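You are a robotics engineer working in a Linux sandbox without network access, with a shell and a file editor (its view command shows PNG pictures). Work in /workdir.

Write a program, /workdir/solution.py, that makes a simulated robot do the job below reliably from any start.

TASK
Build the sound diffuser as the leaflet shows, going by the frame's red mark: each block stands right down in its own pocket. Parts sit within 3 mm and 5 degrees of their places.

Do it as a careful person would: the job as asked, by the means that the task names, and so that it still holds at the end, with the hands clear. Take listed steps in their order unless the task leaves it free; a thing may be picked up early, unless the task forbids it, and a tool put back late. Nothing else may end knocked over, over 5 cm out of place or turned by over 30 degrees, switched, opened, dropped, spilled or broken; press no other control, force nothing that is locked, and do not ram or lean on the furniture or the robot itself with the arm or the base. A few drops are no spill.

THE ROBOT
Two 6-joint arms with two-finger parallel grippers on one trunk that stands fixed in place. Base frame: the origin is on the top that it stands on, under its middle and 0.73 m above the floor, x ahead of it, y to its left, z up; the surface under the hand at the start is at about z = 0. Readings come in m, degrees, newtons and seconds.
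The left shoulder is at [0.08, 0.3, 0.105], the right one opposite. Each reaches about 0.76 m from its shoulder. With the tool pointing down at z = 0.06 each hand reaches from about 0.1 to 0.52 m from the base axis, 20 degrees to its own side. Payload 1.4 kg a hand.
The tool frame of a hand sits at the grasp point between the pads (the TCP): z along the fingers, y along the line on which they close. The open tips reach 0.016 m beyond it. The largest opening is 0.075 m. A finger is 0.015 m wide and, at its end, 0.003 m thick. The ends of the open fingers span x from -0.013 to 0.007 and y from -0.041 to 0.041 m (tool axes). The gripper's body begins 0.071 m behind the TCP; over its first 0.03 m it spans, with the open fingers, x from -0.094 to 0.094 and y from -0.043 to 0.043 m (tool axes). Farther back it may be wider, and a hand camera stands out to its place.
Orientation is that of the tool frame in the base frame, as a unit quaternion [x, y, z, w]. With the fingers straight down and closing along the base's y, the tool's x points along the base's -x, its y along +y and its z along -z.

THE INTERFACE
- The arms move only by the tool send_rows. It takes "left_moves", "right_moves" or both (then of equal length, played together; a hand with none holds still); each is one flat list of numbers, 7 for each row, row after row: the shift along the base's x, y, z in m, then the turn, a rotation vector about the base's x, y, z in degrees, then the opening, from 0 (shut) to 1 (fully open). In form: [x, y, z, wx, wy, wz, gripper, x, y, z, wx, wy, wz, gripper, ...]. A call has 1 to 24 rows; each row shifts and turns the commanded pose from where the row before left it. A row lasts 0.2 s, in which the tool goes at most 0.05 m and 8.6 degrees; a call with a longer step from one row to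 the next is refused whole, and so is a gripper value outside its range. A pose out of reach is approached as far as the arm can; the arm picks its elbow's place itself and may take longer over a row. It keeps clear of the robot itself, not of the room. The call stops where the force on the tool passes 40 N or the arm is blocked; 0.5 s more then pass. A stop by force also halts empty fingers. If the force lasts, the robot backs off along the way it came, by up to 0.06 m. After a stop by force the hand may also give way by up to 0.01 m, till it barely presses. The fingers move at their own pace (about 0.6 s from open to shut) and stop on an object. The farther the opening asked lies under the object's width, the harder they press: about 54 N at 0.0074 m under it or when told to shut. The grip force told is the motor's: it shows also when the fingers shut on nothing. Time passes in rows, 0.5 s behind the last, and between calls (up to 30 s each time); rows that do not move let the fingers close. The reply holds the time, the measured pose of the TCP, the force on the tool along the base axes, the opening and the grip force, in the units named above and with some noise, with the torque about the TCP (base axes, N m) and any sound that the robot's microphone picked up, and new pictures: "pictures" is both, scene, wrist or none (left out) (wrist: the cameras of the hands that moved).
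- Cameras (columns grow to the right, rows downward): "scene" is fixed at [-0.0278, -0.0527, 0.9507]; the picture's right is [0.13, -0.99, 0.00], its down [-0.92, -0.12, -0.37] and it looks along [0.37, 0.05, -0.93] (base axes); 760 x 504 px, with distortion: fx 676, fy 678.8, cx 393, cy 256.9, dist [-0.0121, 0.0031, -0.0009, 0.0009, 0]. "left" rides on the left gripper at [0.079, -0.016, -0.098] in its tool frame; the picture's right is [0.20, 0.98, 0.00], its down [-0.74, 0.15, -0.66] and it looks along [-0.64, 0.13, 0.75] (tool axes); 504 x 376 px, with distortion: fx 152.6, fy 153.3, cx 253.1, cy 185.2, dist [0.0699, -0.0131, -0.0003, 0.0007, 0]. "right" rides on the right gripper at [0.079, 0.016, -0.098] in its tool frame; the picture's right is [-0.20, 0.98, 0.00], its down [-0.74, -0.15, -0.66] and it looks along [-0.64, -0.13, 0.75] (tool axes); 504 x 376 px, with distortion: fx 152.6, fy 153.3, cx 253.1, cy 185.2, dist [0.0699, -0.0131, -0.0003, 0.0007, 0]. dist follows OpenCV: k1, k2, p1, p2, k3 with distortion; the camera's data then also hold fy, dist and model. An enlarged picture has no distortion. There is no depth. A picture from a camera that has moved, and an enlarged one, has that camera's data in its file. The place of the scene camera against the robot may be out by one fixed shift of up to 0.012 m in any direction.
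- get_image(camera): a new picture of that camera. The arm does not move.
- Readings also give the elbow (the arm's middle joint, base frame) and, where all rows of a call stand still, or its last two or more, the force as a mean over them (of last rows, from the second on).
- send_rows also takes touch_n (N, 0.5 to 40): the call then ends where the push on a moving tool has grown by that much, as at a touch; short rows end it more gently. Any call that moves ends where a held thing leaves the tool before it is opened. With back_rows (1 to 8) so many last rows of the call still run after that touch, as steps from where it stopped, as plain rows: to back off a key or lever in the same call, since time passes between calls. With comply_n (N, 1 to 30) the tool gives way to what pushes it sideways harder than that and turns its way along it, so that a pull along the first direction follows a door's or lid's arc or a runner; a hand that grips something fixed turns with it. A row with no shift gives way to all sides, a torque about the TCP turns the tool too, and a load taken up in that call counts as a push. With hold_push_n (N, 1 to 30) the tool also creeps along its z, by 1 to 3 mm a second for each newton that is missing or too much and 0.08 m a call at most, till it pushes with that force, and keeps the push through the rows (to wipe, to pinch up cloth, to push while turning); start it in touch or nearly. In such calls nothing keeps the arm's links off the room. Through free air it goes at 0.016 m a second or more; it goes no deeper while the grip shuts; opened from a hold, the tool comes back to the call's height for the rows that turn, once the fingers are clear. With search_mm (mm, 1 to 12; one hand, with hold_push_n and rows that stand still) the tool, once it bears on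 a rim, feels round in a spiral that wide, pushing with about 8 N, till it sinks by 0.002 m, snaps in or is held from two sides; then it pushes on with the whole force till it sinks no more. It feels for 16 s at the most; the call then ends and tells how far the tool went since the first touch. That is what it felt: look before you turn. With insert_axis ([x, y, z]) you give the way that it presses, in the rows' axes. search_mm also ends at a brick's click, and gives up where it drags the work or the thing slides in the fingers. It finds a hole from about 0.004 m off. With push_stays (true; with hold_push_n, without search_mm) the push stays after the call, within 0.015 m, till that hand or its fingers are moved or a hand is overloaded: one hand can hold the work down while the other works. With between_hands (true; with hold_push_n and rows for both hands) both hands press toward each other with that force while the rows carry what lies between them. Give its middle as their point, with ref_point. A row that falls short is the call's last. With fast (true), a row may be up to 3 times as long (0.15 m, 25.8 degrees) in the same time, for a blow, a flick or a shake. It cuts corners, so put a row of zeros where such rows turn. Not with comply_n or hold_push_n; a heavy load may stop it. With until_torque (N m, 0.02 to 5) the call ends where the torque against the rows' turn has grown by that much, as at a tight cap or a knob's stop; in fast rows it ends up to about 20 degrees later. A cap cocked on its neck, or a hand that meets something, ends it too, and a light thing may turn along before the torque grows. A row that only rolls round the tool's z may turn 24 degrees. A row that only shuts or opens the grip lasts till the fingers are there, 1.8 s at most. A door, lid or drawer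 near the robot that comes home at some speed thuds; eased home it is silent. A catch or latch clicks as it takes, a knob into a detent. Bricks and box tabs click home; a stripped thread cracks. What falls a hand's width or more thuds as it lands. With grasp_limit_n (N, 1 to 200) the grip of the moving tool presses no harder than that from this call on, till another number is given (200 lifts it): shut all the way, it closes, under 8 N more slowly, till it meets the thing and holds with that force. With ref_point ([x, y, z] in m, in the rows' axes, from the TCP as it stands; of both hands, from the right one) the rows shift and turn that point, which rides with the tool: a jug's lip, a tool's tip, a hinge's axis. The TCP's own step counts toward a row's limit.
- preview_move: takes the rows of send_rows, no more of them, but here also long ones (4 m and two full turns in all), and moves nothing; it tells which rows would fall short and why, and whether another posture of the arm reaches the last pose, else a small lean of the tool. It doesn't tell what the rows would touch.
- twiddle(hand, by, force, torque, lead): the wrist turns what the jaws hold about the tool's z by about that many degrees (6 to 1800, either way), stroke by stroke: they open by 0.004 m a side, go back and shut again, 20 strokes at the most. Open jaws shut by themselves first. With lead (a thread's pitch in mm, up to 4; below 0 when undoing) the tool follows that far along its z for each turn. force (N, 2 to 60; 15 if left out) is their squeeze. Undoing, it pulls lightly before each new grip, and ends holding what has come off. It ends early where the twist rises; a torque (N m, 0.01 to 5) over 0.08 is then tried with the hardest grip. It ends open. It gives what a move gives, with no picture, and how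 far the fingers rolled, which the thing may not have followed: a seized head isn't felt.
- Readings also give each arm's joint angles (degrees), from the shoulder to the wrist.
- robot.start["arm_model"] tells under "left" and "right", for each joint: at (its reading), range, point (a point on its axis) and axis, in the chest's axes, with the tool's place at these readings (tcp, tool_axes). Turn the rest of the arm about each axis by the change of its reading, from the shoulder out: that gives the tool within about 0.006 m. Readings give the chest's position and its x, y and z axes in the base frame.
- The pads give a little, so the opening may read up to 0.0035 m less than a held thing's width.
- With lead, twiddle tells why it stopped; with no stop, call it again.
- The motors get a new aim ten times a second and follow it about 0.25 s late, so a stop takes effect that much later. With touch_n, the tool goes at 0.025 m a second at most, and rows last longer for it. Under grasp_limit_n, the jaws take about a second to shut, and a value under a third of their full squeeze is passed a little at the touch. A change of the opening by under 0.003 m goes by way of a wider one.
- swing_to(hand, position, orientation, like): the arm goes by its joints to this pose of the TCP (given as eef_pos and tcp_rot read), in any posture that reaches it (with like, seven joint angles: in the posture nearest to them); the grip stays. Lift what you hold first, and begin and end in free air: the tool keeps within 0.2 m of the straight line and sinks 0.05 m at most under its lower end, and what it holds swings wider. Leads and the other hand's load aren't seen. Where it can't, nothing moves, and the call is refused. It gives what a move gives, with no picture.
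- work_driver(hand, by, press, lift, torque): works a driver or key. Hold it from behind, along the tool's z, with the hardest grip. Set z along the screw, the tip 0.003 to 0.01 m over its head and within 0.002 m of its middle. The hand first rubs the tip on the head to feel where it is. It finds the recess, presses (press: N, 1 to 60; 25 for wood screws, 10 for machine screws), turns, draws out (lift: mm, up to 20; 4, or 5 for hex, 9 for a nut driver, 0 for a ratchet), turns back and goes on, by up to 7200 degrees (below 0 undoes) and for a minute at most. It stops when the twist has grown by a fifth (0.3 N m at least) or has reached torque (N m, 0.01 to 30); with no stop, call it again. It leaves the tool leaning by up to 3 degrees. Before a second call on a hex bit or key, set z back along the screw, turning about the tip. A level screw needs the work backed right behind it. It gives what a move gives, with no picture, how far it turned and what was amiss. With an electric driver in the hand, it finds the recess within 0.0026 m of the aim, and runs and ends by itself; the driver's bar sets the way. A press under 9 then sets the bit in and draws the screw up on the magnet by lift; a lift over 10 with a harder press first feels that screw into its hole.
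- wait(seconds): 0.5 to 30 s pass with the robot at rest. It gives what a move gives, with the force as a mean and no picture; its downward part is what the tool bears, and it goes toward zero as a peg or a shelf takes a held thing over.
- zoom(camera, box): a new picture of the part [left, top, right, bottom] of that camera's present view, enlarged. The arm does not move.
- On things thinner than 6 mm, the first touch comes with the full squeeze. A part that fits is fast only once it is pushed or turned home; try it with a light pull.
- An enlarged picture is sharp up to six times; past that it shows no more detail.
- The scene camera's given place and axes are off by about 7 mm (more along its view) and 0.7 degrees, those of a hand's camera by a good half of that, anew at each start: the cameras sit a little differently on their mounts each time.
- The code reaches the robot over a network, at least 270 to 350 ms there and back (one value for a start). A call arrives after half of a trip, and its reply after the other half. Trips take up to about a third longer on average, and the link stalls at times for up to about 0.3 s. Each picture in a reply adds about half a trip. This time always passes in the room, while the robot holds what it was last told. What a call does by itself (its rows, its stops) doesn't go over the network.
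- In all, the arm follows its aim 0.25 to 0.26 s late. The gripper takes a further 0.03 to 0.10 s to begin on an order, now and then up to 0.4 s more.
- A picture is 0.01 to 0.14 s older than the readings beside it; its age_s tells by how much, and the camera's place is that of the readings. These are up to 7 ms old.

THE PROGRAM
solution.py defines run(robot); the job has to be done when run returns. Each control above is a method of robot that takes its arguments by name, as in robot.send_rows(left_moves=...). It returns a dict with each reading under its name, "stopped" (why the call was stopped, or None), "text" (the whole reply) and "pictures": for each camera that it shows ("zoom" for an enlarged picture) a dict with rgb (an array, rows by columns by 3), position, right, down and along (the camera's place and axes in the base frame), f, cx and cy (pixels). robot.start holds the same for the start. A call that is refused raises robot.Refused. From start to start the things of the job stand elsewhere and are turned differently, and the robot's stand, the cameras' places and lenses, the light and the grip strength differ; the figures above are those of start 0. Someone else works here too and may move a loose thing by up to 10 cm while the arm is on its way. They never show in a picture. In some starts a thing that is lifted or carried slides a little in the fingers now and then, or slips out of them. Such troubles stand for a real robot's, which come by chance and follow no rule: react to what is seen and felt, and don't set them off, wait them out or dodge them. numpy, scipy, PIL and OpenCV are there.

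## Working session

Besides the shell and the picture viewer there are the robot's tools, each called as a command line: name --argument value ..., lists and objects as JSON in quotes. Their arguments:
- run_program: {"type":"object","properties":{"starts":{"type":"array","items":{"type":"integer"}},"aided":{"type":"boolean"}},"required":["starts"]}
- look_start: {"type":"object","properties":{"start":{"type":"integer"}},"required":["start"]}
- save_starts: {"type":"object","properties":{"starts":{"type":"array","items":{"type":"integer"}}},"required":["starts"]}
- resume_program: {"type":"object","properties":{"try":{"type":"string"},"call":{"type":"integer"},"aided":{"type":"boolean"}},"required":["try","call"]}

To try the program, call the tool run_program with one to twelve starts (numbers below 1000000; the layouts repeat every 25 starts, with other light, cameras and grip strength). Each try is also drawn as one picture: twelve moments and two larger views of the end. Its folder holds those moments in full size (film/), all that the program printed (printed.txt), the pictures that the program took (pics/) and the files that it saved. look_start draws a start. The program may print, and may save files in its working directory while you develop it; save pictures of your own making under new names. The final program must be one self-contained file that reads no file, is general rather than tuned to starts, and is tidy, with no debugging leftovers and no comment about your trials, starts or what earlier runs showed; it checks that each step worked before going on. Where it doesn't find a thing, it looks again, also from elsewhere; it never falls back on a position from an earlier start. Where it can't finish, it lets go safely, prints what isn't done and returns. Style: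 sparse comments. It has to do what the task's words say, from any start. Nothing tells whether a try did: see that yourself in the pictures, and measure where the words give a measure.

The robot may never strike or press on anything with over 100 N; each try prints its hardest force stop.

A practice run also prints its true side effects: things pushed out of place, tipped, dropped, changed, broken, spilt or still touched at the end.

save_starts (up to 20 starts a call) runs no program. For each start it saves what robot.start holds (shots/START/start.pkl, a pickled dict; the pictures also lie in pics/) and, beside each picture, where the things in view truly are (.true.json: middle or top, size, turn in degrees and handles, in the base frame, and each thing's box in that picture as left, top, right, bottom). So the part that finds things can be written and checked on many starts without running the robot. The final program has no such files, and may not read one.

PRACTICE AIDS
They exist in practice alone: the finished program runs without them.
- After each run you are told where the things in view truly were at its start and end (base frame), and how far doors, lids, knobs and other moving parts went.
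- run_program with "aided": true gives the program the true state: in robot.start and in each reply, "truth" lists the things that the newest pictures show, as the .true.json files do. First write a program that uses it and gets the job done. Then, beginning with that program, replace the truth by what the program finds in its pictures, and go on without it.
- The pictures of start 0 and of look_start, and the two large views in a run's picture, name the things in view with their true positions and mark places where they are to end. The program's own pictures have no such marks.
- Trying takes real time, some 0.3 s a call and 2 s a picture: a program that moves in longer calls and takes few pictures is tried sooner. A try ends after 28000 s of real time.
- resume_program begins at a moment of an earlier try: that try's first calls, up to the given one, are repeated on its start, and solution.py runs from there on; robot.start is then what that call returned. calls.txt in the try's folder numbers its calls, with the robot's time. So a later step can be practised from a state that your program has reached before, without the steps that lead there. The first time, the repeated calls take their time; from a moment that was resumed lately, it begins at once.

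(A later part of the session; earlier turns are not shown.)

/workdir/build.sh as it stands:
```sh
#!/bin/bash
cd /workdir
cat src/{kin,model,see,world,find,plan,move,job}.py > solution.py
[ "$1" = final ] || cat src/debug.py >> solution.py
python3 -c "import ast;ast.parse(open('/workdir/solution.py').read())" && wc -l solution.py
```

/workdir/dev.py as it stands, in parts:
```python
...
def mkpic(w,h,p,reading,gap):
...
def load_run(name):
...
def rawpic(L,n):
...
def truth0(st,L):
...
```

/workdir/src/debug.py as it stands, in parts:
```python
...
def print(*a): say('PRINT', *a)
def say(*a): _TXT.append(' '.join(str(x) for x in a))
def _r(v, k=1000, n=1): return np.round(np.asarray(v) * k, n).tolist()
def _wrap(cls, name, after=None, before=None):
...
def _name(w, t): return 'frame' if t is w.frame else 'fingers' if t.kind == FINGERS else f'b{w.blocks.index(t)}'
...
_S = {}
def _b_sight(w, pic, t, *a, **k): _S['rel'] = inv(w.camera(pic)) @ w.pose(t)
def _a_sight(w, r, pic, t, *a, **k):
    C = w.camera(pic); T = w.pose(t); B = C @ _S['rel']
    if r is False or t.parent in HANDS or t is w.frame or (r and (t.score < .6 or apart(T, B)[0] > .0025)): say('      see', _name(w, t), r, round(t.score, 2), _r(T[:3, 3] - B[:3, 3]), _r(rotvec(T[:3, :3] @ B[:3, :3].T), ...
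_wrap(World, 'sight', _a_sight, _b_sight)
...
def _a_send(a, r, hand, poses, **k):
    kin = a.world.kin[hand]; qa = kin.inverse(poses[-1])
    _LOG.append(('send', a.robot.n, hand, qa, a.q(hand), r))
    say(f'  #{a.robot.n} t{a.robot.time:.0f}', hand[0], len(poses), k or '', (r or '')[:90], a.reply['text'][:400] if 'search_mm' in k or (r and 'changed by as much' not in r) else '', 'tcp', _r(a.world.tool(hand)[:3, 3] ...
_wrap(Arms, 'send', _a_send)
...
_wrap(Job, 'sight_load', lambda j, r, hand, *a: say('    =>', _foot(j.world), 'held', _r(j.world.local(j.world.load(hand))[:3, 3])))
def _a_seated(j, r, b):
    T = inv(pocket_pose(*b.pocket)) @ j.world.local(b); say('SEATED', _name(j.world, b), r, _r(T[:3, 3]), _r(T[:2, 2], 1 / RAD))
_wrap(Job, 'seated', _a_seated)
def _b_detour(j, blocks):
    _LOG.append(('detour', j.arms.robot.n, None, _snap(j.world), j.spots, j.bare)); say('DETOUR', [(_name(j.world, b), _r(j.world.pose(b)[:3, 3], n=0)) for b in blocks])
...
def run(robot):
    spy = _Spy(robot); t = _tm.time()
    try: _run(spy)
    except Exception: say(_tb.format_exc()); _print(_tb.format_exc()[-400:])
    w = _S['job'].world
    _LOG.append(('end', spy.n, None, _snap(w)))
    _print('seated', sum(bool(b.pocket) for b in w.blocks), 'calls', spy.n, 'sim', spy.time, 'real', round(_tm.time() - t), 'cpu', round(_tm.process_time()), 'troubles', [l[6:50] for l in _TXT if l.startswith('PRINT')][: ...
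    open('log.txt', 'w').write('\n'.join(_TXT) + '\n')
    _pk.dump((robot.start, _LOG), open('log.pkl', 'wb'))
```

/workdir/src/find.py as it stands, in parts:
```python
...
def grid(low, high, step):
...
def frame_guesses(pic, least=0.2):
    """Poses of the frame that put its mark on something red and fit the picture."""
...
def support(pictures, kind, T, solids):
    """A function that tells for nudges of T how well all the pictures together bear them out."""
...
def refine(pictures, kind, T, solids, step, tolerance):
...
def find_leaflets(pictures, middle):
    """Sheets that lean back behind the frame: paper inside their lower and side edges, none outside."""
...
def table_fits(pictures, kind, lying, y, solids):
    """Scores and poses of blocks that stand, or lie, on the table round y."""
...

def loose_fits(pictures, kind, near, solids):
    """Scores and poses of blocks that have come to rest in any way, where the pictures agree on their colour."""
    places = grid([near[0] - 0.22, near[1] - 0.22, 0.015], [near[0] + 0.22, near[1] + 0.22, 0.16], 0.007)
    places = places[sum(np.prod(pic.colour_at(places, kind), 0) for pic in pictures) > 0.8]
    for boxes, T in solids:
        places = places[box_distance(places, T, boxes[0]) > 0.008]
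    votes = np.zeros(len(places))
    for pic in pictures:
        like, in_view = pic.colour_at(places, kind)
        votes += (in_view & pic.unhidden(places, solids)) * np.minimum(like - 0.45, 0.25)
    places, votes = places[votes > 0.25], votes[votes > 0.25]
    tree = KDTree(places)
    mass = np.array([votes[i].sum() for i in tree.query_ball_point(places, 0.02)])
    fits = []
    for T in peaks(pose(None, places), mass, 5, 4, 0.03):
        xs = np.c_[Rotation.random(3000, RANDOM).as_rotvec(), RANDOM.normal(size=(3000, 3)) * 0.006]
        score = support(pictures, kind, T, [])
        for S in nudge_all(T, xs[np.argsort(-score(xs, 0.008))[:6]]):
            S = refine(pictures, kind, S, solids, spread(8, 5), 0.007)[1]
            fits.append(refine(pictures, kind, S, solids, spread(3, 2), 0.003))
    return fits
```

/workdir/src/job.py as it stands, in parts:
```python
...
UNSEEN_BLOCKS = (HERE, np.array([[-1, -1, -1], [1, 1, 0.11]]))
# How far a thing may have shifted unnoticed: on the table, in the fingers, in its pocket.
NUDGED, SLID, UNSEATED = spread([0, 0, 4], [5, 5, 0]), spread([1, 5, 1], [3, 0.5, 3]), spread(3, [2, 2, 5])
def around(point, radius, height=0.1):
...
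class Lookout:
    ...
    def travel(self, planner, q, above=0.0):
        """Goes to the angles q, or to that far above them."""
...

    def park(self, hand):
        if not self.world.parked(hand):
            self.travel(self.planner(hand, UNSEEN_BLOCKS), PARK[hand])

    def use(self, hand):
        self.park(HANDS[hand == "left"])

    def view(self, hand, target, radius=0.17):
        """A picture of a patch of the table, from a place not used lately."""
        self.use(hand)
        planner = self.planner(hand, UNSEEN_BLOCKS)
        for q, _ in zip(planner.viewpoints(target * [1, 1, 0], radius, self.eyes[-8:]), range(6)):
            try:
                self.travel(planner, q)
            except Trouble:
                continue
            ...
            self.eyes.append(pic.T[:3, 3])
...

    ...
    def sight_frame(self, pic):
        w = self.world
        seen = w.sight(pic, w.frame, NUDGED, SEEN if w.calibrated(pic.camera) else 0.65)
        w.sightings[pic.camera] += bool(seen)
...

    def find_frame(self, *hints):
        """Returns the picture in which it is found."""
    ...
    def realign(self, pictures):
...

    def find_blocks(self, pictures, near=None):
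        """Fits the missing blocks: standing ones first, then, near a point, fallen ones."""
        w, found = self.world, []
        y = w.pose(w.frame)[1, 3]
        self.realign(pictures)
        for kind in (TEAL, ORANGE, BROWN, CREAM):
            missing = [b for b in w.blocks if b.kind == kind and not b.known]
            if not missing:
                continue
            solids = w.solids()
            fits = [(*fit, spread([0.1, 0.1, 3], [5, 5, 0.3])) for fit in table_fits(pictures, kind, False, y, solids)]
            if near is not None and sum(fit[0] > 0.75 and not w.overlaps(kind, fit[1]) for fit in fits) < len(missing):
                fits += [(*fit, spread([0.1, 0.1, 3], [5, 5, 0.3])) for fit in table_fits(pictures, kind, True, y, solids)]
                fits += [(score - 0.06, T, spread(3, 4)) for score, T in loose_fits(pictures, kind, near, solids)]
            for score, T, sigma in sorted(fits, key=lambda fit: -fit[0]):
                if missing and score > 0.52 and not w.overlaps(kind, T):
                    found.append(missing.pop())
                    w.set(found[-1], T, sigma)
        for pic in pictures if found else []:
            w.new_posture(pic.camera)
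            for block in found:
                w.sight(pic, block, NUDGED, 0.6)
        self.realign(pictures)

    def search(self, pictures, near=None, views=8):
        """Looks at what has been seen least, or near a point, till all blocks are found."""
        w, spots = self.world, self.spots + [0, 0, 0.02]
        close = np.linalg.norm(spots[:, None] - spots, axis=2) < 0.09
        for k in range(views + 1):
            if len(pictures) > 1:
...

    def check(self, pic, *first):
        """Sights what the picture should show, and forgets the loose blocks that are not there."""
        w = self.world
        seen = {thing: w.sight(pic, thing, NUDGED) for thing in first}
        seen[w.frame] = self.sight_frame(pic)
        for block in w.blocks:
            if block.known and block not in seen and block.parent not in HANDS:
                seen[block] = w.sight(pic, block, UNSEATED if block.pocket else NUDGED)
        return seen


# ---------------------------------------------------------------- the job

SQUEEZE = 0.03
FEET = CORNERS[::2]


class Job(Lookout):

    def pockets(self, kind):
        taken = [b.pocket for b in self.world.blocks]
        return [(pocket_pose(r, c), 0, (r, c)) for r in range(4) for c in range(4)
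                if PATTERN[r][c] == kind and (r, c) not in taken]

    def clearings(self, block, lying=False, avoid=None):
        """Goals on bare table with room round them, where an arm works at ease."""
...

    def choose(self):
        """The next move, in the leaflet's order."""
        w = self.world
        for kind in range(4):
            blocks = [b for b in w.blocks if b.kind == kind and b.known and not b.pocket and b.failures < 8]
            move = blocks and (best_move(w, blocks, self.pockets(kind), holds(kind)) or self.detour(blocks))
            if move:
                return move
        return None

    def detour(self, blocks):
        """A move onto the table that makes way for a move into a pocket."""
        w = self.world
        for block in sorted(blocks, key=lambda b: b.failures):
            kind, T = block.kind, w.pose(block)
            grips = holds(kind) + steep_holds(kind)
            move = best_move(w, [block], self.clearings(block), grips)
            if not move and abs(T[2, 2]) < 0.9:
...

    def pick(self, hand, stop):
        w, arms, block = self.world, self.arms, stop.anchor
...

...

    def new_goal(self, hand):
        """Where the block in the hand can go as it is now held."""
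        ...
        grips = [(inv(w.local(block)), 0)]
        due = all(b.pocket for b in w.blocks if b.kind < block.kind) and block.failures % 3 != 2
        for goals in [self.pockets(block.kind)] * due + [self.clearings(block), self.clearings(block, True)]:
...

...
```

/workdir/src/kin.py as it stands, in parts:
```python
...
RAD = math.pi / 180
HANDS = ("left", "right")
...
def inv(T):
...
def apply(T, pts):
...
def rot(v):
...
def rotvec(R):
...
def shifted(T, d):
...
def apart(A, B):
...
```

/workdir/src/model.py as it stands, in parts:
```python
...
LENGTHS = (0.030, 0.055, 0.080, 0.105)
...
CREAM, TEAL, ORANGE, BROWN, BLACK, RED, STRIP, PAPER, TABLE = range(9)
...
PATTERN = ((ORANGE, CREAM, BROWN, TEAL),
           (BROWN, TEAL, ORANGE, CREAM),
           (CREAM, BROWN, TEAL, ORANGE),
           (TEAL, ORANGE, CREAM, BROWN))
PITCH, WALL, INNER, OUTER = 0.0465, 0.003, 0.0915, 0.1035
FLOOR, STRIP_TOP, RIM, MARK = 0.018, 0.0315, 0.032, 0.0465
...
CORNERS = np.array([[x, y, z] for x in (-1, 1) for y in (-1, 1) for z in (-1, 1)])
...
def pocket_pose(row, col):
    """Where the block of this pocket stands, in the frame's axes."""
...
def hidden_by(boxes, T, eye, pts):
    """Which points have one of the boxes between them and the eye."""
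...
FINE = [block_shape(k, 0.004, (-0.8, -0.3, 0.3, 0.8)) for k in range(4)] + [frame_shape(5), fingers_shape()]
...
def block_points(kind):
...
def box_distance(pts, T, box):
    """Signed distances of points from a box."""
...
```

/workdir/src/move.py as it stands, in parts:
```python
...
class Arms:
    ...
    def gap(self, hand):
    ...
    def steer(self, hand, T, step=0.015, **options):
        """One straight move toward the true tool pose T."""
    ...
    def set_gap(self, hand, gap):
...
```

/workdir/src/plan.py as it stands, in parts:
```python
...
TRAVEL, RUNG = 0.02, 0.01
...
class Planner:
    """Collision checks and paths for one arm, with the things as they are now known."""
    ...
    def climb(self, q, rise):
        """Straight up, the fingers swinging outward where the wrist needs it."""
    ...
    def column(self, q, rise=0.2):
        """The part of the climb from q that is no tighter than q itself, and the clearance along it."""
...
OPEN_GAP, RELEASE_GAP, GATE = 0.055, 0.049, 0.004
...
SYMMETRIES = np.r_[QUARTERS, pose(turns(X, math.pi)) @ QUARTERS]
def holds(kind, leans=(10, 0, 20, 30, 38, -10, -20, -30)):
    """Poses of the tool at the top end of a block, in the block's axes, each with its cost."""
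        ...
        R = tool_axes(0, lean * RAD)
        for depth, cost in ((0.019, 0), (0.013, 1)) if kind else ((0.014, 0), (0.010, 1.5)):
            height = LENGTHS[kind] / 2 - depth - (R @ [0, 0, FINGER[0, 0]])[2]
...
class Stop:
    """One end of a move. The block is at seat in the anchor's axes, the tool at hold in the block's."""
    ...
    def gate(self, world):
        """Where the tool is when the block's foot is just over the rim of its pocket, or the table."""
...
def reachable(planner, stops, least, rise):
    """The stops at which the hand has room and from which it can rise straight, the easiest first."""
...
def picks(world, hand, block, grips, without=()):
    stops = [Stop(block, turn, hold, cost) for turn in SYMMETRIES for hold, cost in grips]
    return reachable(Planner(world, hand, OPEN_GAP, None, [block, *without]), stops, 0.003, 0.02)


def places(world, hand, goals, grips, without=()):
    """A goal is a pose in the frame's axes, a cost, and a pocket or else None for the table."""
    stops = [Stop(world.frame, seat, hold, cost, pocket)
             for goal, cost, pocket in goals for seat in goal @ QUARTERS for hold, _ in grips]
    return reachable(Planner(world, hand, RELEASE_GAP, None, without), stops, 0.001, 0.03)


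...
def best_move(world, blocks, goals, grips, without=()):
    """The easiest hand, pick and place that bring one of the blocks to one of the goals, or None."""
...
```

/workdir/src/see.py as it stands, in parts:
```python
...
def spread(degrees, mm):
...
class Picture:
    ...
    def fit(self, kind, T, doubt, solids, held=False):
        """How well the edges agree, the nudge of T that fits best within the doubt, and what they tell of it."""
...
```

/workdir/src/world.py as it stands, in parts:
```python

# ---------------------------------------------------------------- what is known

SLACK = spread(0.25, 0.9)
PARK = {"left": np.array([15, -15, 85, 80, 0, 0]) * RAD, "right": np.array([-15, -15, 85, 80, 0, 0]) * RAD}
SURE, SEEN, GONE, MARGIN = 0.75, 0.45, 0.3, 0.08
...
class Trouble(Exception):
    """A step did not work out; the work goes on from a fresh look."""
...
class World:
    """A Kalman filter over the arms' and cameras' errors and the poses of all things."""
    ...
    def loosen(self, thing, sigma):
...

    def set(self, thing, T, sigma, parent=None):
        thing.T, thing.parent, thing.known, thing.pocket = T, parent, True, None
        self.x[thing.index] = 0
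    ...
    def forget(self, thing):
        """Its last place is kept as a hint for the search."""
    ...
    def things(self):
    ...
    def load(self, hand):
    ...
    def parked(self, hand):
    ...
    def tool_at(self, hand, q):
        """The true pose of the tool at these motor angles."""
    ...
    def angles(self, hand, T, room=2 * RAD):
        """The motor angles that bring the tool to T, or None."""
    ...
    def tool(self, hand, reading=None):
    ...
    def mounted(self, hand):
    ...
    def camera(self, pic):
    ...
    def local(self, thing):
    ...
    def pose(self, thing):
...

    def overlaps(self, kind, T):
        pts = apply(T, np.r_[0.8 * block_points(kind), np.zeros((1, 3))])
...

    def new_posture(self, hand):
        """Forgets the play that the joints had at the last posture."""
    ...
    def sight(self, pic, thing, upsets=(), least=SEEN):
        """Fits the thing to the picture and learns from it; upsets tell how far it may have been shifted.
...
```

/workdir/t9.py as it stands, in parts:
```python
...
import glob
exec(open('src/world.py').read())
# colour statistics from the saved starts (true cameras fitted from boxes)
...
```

```bash
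cd /workdir && python3 - <<'EOF'
s=open('src/job.py').read()
def rep(a,b,cnt=1):
    global s
    assert s.count(a)>=1,a
    s=s.replace(a,b)
def between(a,b,new):
    global s
    i=s.index(a); j=s.index(b,i); s=s[:i]+new+s[j:]
rep("w.sight(pic, w.frame, NUDGED, SEEN","w.sight(pic, w.frame, [NUDGED], SEEN")
rep("w.sight(pic, block, NUDGED, 0.6)","w.sight(pic, block, [NUDGED], 0.6)")
between("    def park(self","    def use(",'''    def aloft(self, hand):
        """A planner that also keeps clear of blocks whose places are not known."""
        w = self.world
        return self.planner(hand, UNSEEN_BLOCKS, *[(w.pose(w.frame), OVER_FRAME)] * w.frame.known)

    def park(self, hand):
        if not self.world.parked(hand):
            self.travel(self.aloft(hand), PARK[hand])

''')
rep("planner = self.planner(hand, UNSEEN_BLOCKS)\n","planner = self.aloft(hand)\n")
rep("# How far a thing may","OVER_FRAME = np.array([[-OUTER, -OUTER, 0], [OUTER, OUTER, 0.16]])\n# How far a thing may")
between("    def find_blocks(","    def search(",'''    def find_blocks(self, pictures, near=None):
        """Fits the missing blocks: standing ones first, then, near a point, fallen ones."""
        w, found = self.world, []
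        self.realign(pictures)
        F, flat = w.pose(w.frame), spread([0.1, 0.1, 3], [5, 5, 0.3])
        for kind in (TEAL, ORANGE, BROWN, CREAM):
            missing = [b for b in w.blocks if b.kind == kind and not b.known]
            if not missing:
                continue
            solids = w.solids()
            fits = [(*fit, flat) for fit in table_fits(pictures, kind, False, F[1, 3], solids)]
            if near is not None:
                fits += [(*fit, flat / 3) for fit in pocket_fits(pictures, kind, F, solids)]
                if sum(score > 0.75 and w.rests(kind, T) for score, T, _ in fits) < len(missing):
                    fits += [(*fit, flat) for fit in table_fits(pictures, kind, True, F[1, 3], solids)]
                    fits += [(score - 0.06, T, spread(3, 4)) for score, T in loose_fits(pictures, kind, near, solids)]
            for score, T, sigma in sorted(fits, key=lambda fit: -fit[0]):
                if missing and score > 0.52 and w.rests(kind, T):
                    found.append(missing.pop())
                    w.set(found[-1], T, sigma)
        for pic in pictures if found else []:
            w.new_posture(pic.camera)
            for block in found:
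                w.sight(pic, block, [NUDGED], 0.6)
        for block in found:
            w.count_in(block)
        self.realign(pictures)

''')
between("    def check(self","# ------",'''    def check(self, pic, *first):
        """Sights what the picture should show, and forgets the loose blocks that are not there."""
        w = self.world
        seen = {block: w.sight(pic, block, [UNSEATED, 3 * UNSEATED] if block.pocket else [NUDGED]) for block in first}
        seen[w.frame] = self.sight_frame(pic)
        for block in w.blocks:
            if block.known and block not in seen and block.parent not in HANDS:
                seen[block] = w.sight(pic, block, [] if block.pocket else [NUDGED])
        for block in w.blocks:
            if seen.get(block) is False and (block in first or not block.pocket):
                w.forget(block)
            elif block in first and block.pocket and not w.stands_in(block, block.pocket):
                w.set(block, w.pose(block), spread(3, 4))
        return seen


''')
rep("SQUEEZE = 0.03\nFEET = CORNERS[::2]\n","SQUEEZE = 0.03\n# Heights of a block's foot over the pocket's floor: just above the rim, and deep enough to let go.\nHOVER, INSIDE = 0.019, 0.0075\n")
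between("    def pockets(self","    def clearings(",'''    def pockets(self, kind):
        return [(pocket_pose(*pocket), 0, pocket) for pocket in self.world.vacant(kind)]

''')
between("    def choose(self","    def detour(",'''    def choose(self):
        """The next move: what has fallen on the frame first, then the leaflet's order."""
        w = self.world
        loose = [b for b in w.blocks if b.known and not b.pocket and b.failures < PATIENCE]
        strays = [b for b in loose if np.abs(apply(inv(w.pose(w.frame)), w.pose(b)[:3, 3])[:2]).max() < OUTER + 0.01]
        for blocks in [[b] for b in strays] + [[b for b in loose if b.kind == kind] for kind in range(4)]:
            if blocks:
                kind = blocks[0].kind
                move = self.due(kind) and best_move(w, blocks, self.pockets(kind), holds(kind)) or self.detour(blocks)
                if move:
                    return move
        return None

    def due(self, kind):
        return all(b.pocket for b in self.world.blocks if b.kind < kind)

''')
between("    def pick(self","    def new_goal(",'''    def above(self, hand, T, rise):
        """The pose of the tool that far up the climb from T."""
        q = self.world.angles(hand, T, 0)
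        if q is None:
            raise Trouble("out of reach")
        return self.world.tool_at(hand, self.planner(hand).climb(q, rise)[-1])

    def pick(self, hand, stop):
        w, arms, block = self.world, self.arms, stop.anchor
        planned = stop.pose(w)

        def look(radius):
            known = len(w.things())
            self.check(arms.look(hand, around(planned[:3, 3], radius, 2 * planned[2, 3])), block)
            if len(w.things()) < known or apart(stop.pose(w), planned)[0] > 0.012:
                raise Trouble("a block is not where it was")

        self.use(hand)
        arms.grip[hand] = OPEN_GAP
        self.travel(self.planner(hand), stop.q, 0.06)
        look(0.13)
        arms.steer(hand, self.above(hand, stop.tool(w), 0.03))
        look(0.06)
        for rise in (0.01, 0):
            if arms.steer(hand, self.above(hand, stop.tool(w), rise), touch_n=12):
                raise Trouble("the fingers have met something")
        arms.set_gap(hand, SQUEEZE)
        if not 0.036 < arms.gap(hand) < 0.045:
            w.forget(block)
            raise Trouble("the grip has failed")
        held, ideal = inv(w.tool(hand)) @ stop.pose(w), inv(stop.hold)
        tip = rotvec(held[:3, :3] @ ideal[:3, :3].T) * [0, 1, 0]
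        w.set(block, pose(rot(tip) @ ideal[:3, :3], held[:3, 3] * [1, 0, 1]), spread([1, 2, 1], [2, 0.7, 2]), hand)

    def sight_load(self, hand, stop):
        """One picture of the held block and its goal."""
        w, block = self.world, self.world.load(hand)
        pic = self.arms.look(hand, np.r_[w.corners(block), around(stop.pose(w)[:3, 3], 0.08, 0)])
        if w.sight(pic, block, [SLID, 3 * SLID]) is False:
            raise Trouble("the block is not seen in the hand")
        stop.hold = inv(w.local(block))
        if not self.check(pic)[w.frame] and stop.pocket:
            self.find_frame(w.pose(w.frame)[:3, 3])
            raise Trouble("the frame was not where it had been")

    def foot(self, hand, stop):
        """Where the held block's lower end is from its goal."""
        w, block = self.world, self.world.load(hand)
        goal = apply(stop.pose(w), CORNERS * FINE[block.kind].bounds[1])
        return (w.corners(block) - goal)[np.argsort(goal[:, 2])[:4]].mean(0)

    def lower(self, hand, stop, height):
        """Brings the held block down to that height over its goal, in steps that also correct its place."""
        rises = np.arange(height + 0.01, self.foot(hand, stop)[Z] + 0.003, 0.025)[::-1]
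        for rise in [*rises, height]:
            if self.arms.steer(hand, self.above(hand, stop.tool(self.world, height), rise - height), touch_n=12):
                break

    def insert(self, hand, stop):
        w, arms, aim = self.world, self.arms, np.array([0, 0, HOVER])
        self.lower(hand, stop, HOVER + 0.003)
        self.sight_load(hand, stop)
        for _ in range(8):
            for _ in range(4):
                arms.steer(hand, shifted(stop.tool(w), aim), touch_n=12)
                before = self.foot(hand, stop)
                if np.abs((before - aim) / [0.0007, 0.0007, 0.003]).max() < 1:
                    break
            w.loosen(w.frame, spread([0, 0, 0.2], [0.7, 0.7, 0]))
            arms.steer(hand, shifted(stop.tool(w, -0.001), aim * [1, 1, 0]), touch_n=8)
            if INSIDE < self.foot(hand, stop)[Z] < 0.0115:
                arms.steer(hand, stop.tool(w, -0.001), touch_n=12)
            self.sight_load(hand, stop)
            after = self.foot(hand, stop)
            if after[Z] < INSIDE:
                return
            if after[Z] > HOVER + 0.006:
                break
            # It stands on the rim: the next try allows for the way the arm drifts on its way down.
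            aim[:2] = np.clip((aim + before - after)[:2] / 2, -0.002, 0.002)
            arms.steer(hand, shifted(w.tool(hand), [0, 0, HOVER + 0.003 - after[Z]]))
        raise Trouble("the block does not go in")

    def set_down(self, hand, stop):
        self.lower(hand, stop, 0.008)
        for _ in range(3):
            touched = self.arms.steer(hand, stop.tool(self.world, -0.004), touch_n=7)
            if not touched or self.foot(hand, stop)[Z] < 0.004:
                return
        raise Trouble("the block does not reach the table")

    def place(self, hand, stop):
        w, arms, block = self.world, self.arms, self.world.load(hand)
        stop.hold = planned = inv(w.local(block))
        planner, q = self.planner(hand), w.angles(hand, stop.gate(w), 0)
        if q is None:
            raise Trouble("the goal is out of reach")
        self.travel(planner, q, RUNG * max(2, np.argmax(planner.column(q)[1] > 0.01)))
        self.sight_load(hand, stop)
        shift, turn = apart(stop.hold, planned)
        if shift > 0.005 or turn > 4 * RAD:
            raise Trouble("the block has slid in the fingers")
        (self.insert if stop.pocket else self.set_down)(hand, stop)
        arms.set_gap(hand, RELEASE_GAP)
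        if stop.pocket:
            w.set(block, stop.seat, IN_POCKET, w.frame, stop.pocket)
        else:
            w.set(block, stop.pose(w), spread([0.1, 0.1, 3], [3, 3, 0.3]))
        self.rise(hand, 0.05)
        self.check(arms.look(hand, around(stop.pose(w)[:3, 3], 0.1)), block)
        if not block.known or block.pocket != stop.pocket:
            raise Trouble("the block is not where it was put")

''')
rep("due = all(b.pocket for b in w.blocks if b.kind < block.kind) and block.failures % 3 != 2","due = self.due(block.kind) and block.failures % 4 != 3")
rep("b.failures < 8]","b.failures < PATIENCE]")
rep("SQUEEZE = 0.03\n","SQUEEZE, PATIENCE = 0.03, 12\n")
open('src/job.py','w').write(s)

s=open('src/world.py').read()
rep('''    def set(self, thing, T, sigma, parent=None):
        thing.T, thing.parent, thing.known, thing.pocket = T, parent, True, None''','''    def set(self, thing, T, sigma, parent=None, pocket=None):
        thing.T, thing.parent, thing.known, thing.pocket = T, parent, True, pocket''')
between("    def overlaps(","    def new_posture(",'''    def corners(self, block):
        return apply(self.pose(block), CORNERS * FINE[block.kind].bounds[1])

    def rests(self, kind, T):
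        """Whether a block could be at T: in touch with something, but not sunk into it."""
        solids = self.solids()

        def room(pts):
            return min(pts[:, Z].min(), *(box_distance(pts[:, None], S, boxes.transpose(1, 0, 2)).min()
                                          for boxes, S in solids))

        return room(apply(T, np.r_[0.75 * block_points(kind), [[0, 0, 0]]])) > 0 > room(
            apply(T, block_points(kind)) - [0, 0, 0.007])

    def vacant(self, kind):
        taken = [b.pocket for b in self.blocks]
        return [(r, c) for r in range(4) for c in range(4) if PATTERN[r][c] == kind and (r, c) not in taken]

    def stands_in(self, block, pocket):
        T = inv(self.pose(self.frame) @ pocket_pose(*pocket)) @ self.pose(block)
        return np.linalg.norm(T[:3, 3]) < 0.004 and abs(T[2, 2]) > math.cos(5 * RAD)

    def count_in(self, block):
        """Takes a block that is found in a pocket of its kind as placed."""
        for pocket in self.vacant(block.kind):
            if self.stands_in(block, pocket):
                self.set(block, pocket_pose(*pocket), IN_POCKET, self.frame, pocket)

''')
rep("SLACK = spread(0.25, 0.9)\n","SLACK, IN_POCKET = spread(0.25, 0.9), spread([0.2, 0.2, 1], [0.5, 0.5, 0.2])\n")
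open('src/world.py','w').write(s)

s=open('src/find.py').read()
rep("def loose_fits(",'''def pocket_fits(pictures, kind, frame, solids):
    """Scores and poses of blocks that stand in any of the pockets."""
    poses = frame @ pose(None, grid([-1.5 * PITCH] * 2 + [FLOOR + LENGTHS[kind] / 2], [2 * PITCH] * 3, [PITCH, PITCH, 1]))
    return [refine(pictures, kind, T, solids, spread([0, 0, 1], [1, 1, 0]), 0.003) for T in poses
            if support(pictures, kind, T, solids)(np.zeros((1, 6)), 0.004)[0] > 0.4]


def loose_fits(''')
open('src/find.py','w').write(s)

s=open('src/plan.py').read()
rep("((0.014, 0), (0.010, 1.5))","((0.012, 0), (0.009, 1.5))")
rep('''    stops = [Stop(block, turn, hold, cost) for turn in SYMMETRIES for hold, cost in grips]
    return reachable(Planner(world, hand, OPEN_GAP, None, [block, *without]), stops, 0.003, 0.02)
''','''    stops = [Stop(block, turn, hold, cost) for turn in SYMMETRIES for hold, cost in grips]
    stops = reachable(Planner(world, hand, OPEN_GAP, None, [block, *without]), stops, 0.003, 0.02)
    if stops:
        eyes = np.array([(stop.tool(world, 0.04) @ world.mounted(hand))[:3, 3] for stop in stops])
        hidden = [np.any([hidden_by(boxes, T, corner, eyes) for boxes, T in world.solids([block, world.frame])], 0)
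                  for corner in sorted(world.corners(block), key=lambda p: p[Z])[4:]]
        for stop, share in zip(stops, np.mean(hidden, 0)):
            stop.cost += 3 * share
    return stops
''')
open('src/plan.py','w').write(s)

s=open('src/debug.py').read()
between("def _a_seated(","def _b_detour(",'''def _a_seated(w, r, b, pocket):
    T = inv(w.pose(w.frame) @ pocket_pose(*pocket)) @ w.pose(b)
    if b.pocket or r: say('SEATED', _name(w, b), r, _r(T[:3, 3]), _r(T[:2, 2], 1 / RAD))
_wrap(World, 'stands_in', _a_seated)
def _a_trial(w, r, *a): _S['trials'].append(f'{r[0]:.2f}/{r[1]:.2f}')
_wrap(World, 'trial', _a_trial)
class _Late(Exception): pass
_T0 = _tm.time(); _LIMIT = 1500
def _b_step(j):
    if _tm.time() - _T0 > _LIMIT: raise _Late()
_wrap(Job, 'step', None, _b_step)
''')
rep("def _b_sight(w, pic, t, *a, **k): _S['rel']","def _b_sight(w, pic, t, *a, **k): _S['trials'] = []; _S['rel']")
rep("r, round(t.score, 2), _r(","r, *_S['trials'], _r(")
rep("a.reply['text'][:400] if 'search_mm' in k or (r and 'changed by as much' not in r) else '', ","")
rep("(r or '')[:90]","'TOUCH' if r and 'changed by as much' in r else (r or '')[:110]")
rep("_print(_tb.format_exc()[-400:])","_print(_tb.format_exc()[-200:])")
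rep("[l[6:50] for l in _TXT if l.startswith('PRINT')][:8]","[l[6:60] for l in _TXT if l.startswith('PRINT')][:5]")
open('src/debug.py','w').write(s)
EOF
./build.sh && cat replay.py | head -30; cat t23.py
```

```text
1854 solution.py
# feeds a logged run's pictures to solution.py as far as they last (catches crashes)
exec(open('dev.py').read())
import os, solution
st,L=load_run(sys.argv[1]); calls=[l for l in L if l[0]=='call']
class R:
    start=st
    class Refused(Exception): pass
    def __init__(s): s.i=0; s.last=st
    def nxt(s,name):
        while calls[s.i][2]!=name:
            if calls[s.i][2]=='send_rows': s.last=calls[s.i][4]
            s.i+=1
        s.i+=1; c=calls[s.i-1]; p=rawpic(L,c[1]); return dict(c[4],pictures={'zoom':p,'scene':p})
    def zoom(s,**k): return s.nxt('zoom')
    def get_image(s,**k): return s.nxt('get_image')
    def preview_move(s,**k): return dict(text='ok')
    def send_rows(s,**k):
        r=dict(s.last,stopped=None,text='')
        for h in HANDS:
            if h+'_moves' in k:
                T=read_pose(r,h)
                for v in np.reshape(k[h+'_moves'],(-1,7)):
                    assert np.linalg.norm(v[:3])<=.05 and np.linalg.norm(v[3:6])<=8.6,v
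                    T=nudged(T,np.r_[v[3:6]*RAD,v[:3]])
                r[h+'_eef_pos']=list(T[:3,3]); r[h+'_tcp_rot']=list(Rotation.from_matrix(T[:3,:3]).as_quat()); r[h+'_finger_gap']=max(.0412,v[6]*.075)
        s.last=r; return r
os.chdir('tmp/dry'); solution.run(R())
exec(open('dev.py').read())
st,L=load_run(sys.argv[1]); B=truth0(st,L)
w=restore(st,[l for l in L if l[0]=='pick'][0][3])
for t in w.things():
    T=w.pose(t); k,S=min([b for b in B if b[0]==t.kind],key=lambda b:apart(b[1],T)[0])
    print(t.kind,(S[:2,3]*1000).round(),((T[:3,3]-S[:3,3])*1000).round(1),round(wrap(yaw_of(T)-yaw_of(S),math.pi/2)/RAD,1))
n=[l[1] for l in L if l[0]=='call' and l[2]=='get_image'][1]
P=mkpic(w,'scene',rawpic(L,n),None,None); print(w.sight(P,w.frame,least=.2),w.frame.score,w.x[w.mount['scene']]/spread(1,1))
im=draw(P,bodies(w),2)
w2,P2=at_look(st,L,35); w2.sight(P2,w2.blocks[2],NUDGED)
montage([im,draw(P2,bodies(w2),2)],1,'tmp/a.png',.8)
```

```bash
cd /workdir && python3 - <<'EOF'
s=open('src/world.py').read()
a=s.index("        return room(apply(T, np.r_[0.75"); b=s.index("    def vacant")
s=s[:a]+"        return room(apply(T, np.r_[0.75 * block_points(kind), [[0, 0, 0]]])) > 0 and room(apply(T, block_points(kind))) < 0.007\n\n"+s[b:]
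open('src/world.py','w').write(s)
EOF
cat > t34.py <<'EOF'
exec(open('dev.py').read())
# survey replay with the present code: true and false scores
for name in sys.argv[1:]:
    st,L=load_run(name); B=truth0(st,L); n1=[l[1] for l in L if l[0] in('pick','end')][0]
    job=Job.__new__(Job); w=job.world=World(st); pics=[]; t0=time.time(); fs=[]
    for h in HANDS: w.sight(mkpic(w,h,st['pictures'][h],w.reading[h],.075),w.fingers[h],least=.5)
    for l in [l for l in L if l[0]=='look' and l[1]<=n1]:
        h=l[2]; w.reading=dict(l[3]['reading']); w.new_posture(h); P=mkpic(w,h,rawpic(L,l[1]),w.reading[h],l[4]); P.T=w.camera(P)
        if not w.frame.known:
            for T in frame_guesses(P,.08):
                before=w.x.copy(),w.P.copy(),w.frame.T; w.set(w.frame,T,spread([.1,.1,8],[30,30,.3]))
                r=w.sight(P,w.frame,least=.68); fs.append(('g',round(w.frame.score,2)))
                if r: w.sightings[h]+=1; break
                w.x,w.P,w.frame.T=before; w.frame.known=False
        else: r=job.sight_frame(P); fs.append(round(w.frame.score,2) if r else r)
        pics.append(P)
    job.realign(pics); F=w.pose(w.frame); Ft=[T for k,T in B if k==4][0]
    print(name,'frame err',((F[:3,3]-Ft[:3,3])*1000).round(1),*fs)
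    w.leaflets=[T for sc,T in find_leaflets(pics,F[:3,3]) if sc>.2]
    job.find_blocks(pics); print('  found',sum(b.known for b in w.blocks),'errs',[round(min(apart(T,w.pose(b))[0] for k,T in B if k==b.kind)*1000) for b in w.blocks if b.known])
    for kind in range(4):
        sol=w.solids([b for b in w.blocks if b.kind==kind]); f=table_fits(pics,kind,False,F[1,3],sol)
        mine=[w.pose(b) for b in w.blocks if b.kind==kind and b.known]
        tr=[round(max([sc for sc,T in f if apart(T,S)[0]<.008] or [0]),2) for S in mine]; fa=[round(sc,2) for sc,T in f if all(apart(T,S)[0]>.035 for S in mine)]
        print('  ',kind,*sorted(tr),'|',*sorted(fa)[-2:],end='')
    print('  t',round(time.time()-t0))
EOF
(python3 t34.py 011_start4 011_start5 011_start8 011_start10 > a.txt 2>&1 &  python3 t34.py 007_start18 007_start20 007_start12 007_start7 > b.txt 2>&1; wait; cat a.txt b.txt | sed 's/np.float64//g')
```

```text
011_start4 frame err [-3.8 -0.7  0. ] ('g', (0.93)) 0.87 0.94 0.98 None 0.9 0.94 0.89 0.93 None None
  found 16 errs [4, 3, 4, 4, 4, 3, 3, 3, 4, 2, 2, 4, 3, 134, 3, 3]
   0 0.69 0.74 0.77 0.82 | 0.44 0.44   1 0.75 0.82 0.84 0.84 |   2 0.76 0.77 0.83 0.84 | 0.24 0.26   3 0.7 0.77 0.79 0.86 | 0.27 0.27  t 16
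011_start5 frame err [ 4.3 -6.8  0. ] ('g', (0.94)) 0.95 0.89 None 0.95 0.87 0.93 0.93 None 0.74
  found 16 errs [8, 9, 11, 10, 11, 9, 9, 10, 11, 10, 11, 10, 11, 11, 11, 9]
   0 0.69 0.75 0.76 0.78 | 0.38 0.39   1 0.76 0.78 0.81 0.86 | 0.19   2 0.72 0.73 0.81 0.85 | 0.13 0.31   3 0.73 0.77 0.79 0.79 | 0.19 0.27  t 16
011_start8 frame err [0.6 0.3 0. ] ('g', (0.95)) 0.92 0.96 None 0.74 0.88 0.94 0.9 0.76 None
  found 16 errs [2, 1, 1, 1, 1, 1, 1, 1, 2, 1, 1, 1, 100, 1, 2, 1]
   0 0.74 0.76 0.8 0.81 | 0.34 0.41   1 0.8 0.81 0.82 0.84 | 0.16 0.19   2 0.72 0.79 0.84 0.89 | 0.16 0.25   3 0.72 0.74 0.75 0.81 | 0.26 0.36  t 17
011_start10 frame err [ 2.2 -4.9  0. ] ('g', (0.94)) 0.95 0.79 None 0.94 0.91 0.92 0.93 None None None None None
  found 16 errs [5, 6, 3, 4, 5, 4, 5, 4, 6, 5, 5, 6, 122, 7, 4, 6]
   0 0.7 0.77 0.78 0.79 | 0.4 0.42   1 0.8 0.83 0.87 0.87 |   2 0.75 0.78 0.79 0.88 | 0.12   3 0.67 0.73 0.76 0.79 | 0.21 0.22  t 21
Traceback (most recent call last):
  File "/workdir/t34.py", line 4, in <module>
    st,L=load_run(name); B=truth0(st,L); n1=[l[1] for l in L if l[0] in('pick','end')][0]
         ~~~~~~~~^^^^^^
  File "<string>", line 25, in load_run
ValueError: too many values to unpack (expected 2)
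```

```bash
cd /workdir && ./build.sh && mkdir -p tmp/dry && timeout 200 python3 replay.py 011_start8 2>&1 | tail -5; grep -v "see " tmp/dry/log.txt | sed -n 28,60p | cut -c1-160
```

```text
1853 solution.py
seated 1 calls 203 sim 1796.8 real 51 cpu 71 troubles ['short block: the block has slid in the fingers', 'short block: the block is not seen in the hand', 'short block: the block is not seen in the hand', 'short block: the block is not seen in the hand', 'short block: the block is not seen in the hand']
  #31 t82 l 36   tcp [91.0, -96.0, 95.0] miss [0.8, -0.9, 0.6] F [-0.4, -0.4, -0.6] gap 0.055 
  #32 look l f 292 drift [-4.2, -4.4, -1.3]
  #33 t99 l 14   tcp [90.0, -95.0, 64.0] miss [-0.3, 0.1, 0.3] F [-0.2, 0.7, -0.7] gap 0.055 
  #34 look l f 618 drift [-3.6, -5.9, -2.8]
  #35 t101 l 14 {'touch_n': 12}  tcp [90.0, -95.0, 44.0] miss [0.0, 0.0, 0.2] F [-0.1, -0.5, 0.6] gap 0.055 
  #36 t101 l 2 {'touch_n': 12}  tcp [90.0, -95.0, 34.0] miss [0.0, 0.0, 0.0] F [-0.1, -0.5, 0.6] gap 0.055 
  #37 t101 l 3   tcp [90.0, -95.0, 34.0] miss [0.0, 0.0, 0.0] F [-0.1, -0.5, 0.6] gap 0.0412 
PLACE (2, 0) q [-53.0, 32.0, 80.0, 69.0, 1.0, 37.0] cost 1.7
  #38 t101 l 15   tcp [301.0, 18.0, 90.0] miss [0.0, 0.0, 0.0] F [-0.1, -0.5, 0.6] gap 0.0412 foot [0.3, 0.16, 37.63] tilt [-0.1, -0.1] yaw 0.0
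  #39 look l f 417 drift [-51.1, -96.0, -1.3]
    => foot [2.01, 0.38, 41.01] tilt [-0.1, 0.1] yaw -0.0 held [-4.6, -0.3, 13.8]
!! Trouble in place the block has slid in the fingers
PRINT short block: the block has slid in the fingers
PLACE [130.0, -12.0, 15.0] q [-78.0, 22.0, 100.0, 58.0, 1.0, 11.0] cost 0.0
  #40 t109 l 17   tcp [131.0, -7.0, 53.0] miss [0.2, 0.6, 0.1] F [-3.9, 5.4, -2.2] gap 0.0412 
  #41 look l f 433 drift [115.5, -73.9, 15.7]
    => foot [0.63, -0.23, 21.1] tilt [0.0, -0.3] yaw 0.6 held [-4.7, -0.3, 13.8]
  #42 t112 l 13 {'touch_n': 12}  tcp [130.0, -7.0, 47.0] miss [-0.1, 0.3, 0.4] F [-0.9, 1.2, -0.8] gap 0.0412 
  #43 t112 l 2 {'touch_n': 12}  tcp [130.0, -7.0, 37.0] miss [0.0, 0.0, 0.0] F [-0.9, 1.2, -0.8] gap 0.0412 
  #44 t112 l 2 {'touch_n': 7}  tcp [130.0, -7.0, 25.0] miss [0.0, 0.0, 0.0] F [-0.9, 1.2, -0.8] gap 0.0412 
  #45 t112 l 3   tcp [130.0, -7.0, 25.0] miss [0.0, 0.0, 0.0] F [-0.9, 1.2, -0.8] gap 0.04900000000000001 
  #46 t112 l 7   tcp [130.0, -7.0, 75.0] miss [0.0, 0.0, 0.0] F [-0.9, 1.2, -0.8] gap 0.04900000000000001 
  #47 look l f 433 drift [117.1, -73.6, -24.6]
PICK right b1 [211.0, 98.0, 15.0] lean 0 q [76.0, 38.0, 74.0, 67.0, 2.0, -83.0] cost 0.2 cpu 23
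  #48 t120 l 21   tcp [292.0, 366.0, 276.0] miss [-0.2, -0.0, -0.1] F [2.1, -2.0, 2.5] gap 0.04900000000000001 
  #50 t120 r 29   tcp [216.0, 96.0, 94.0] miss [0.0, 0.0, 0.0] F [-0.2, 0.4, 0.0] gap 0.055 
  #51 look r f 440 drift [34.1, -184.5, -48.1]
  #52 t138 r 19   tcp [255.0, -180.0, 291.0] miss [44.2, -285.4, 219.4] F [0.7, 0.2, 0.2] gap 0.055 
  #53 look r f 359 drift [-6.0, 97.5, -211.2]
  #54 t143 r 19 {'touch_n': 12}  tcp [253.0, -176.0, 246.0] miss [40.5, -282.2, 193.1] F [0.7, 0.0, 0.4] gap 0.055 
  #55 t143 r 25 {'touch_n': 12}  tcp [216.0, 96.0, 34.0] miss [0.0, 0.0, 0.0] F [0.7, 0.0, 0.4] gap 0.055 
  #56 t143 r 3   tcp [216.0, 96.0, 34.0] miss [0.0, 0.0, 0.0] F [0.7, 0.0, 0.4] gap 0.0412 
PLACE (0, 1) q [44.0, 43.0, 63.0, 74.0, 2.0, -48.0] cost 1.7
```

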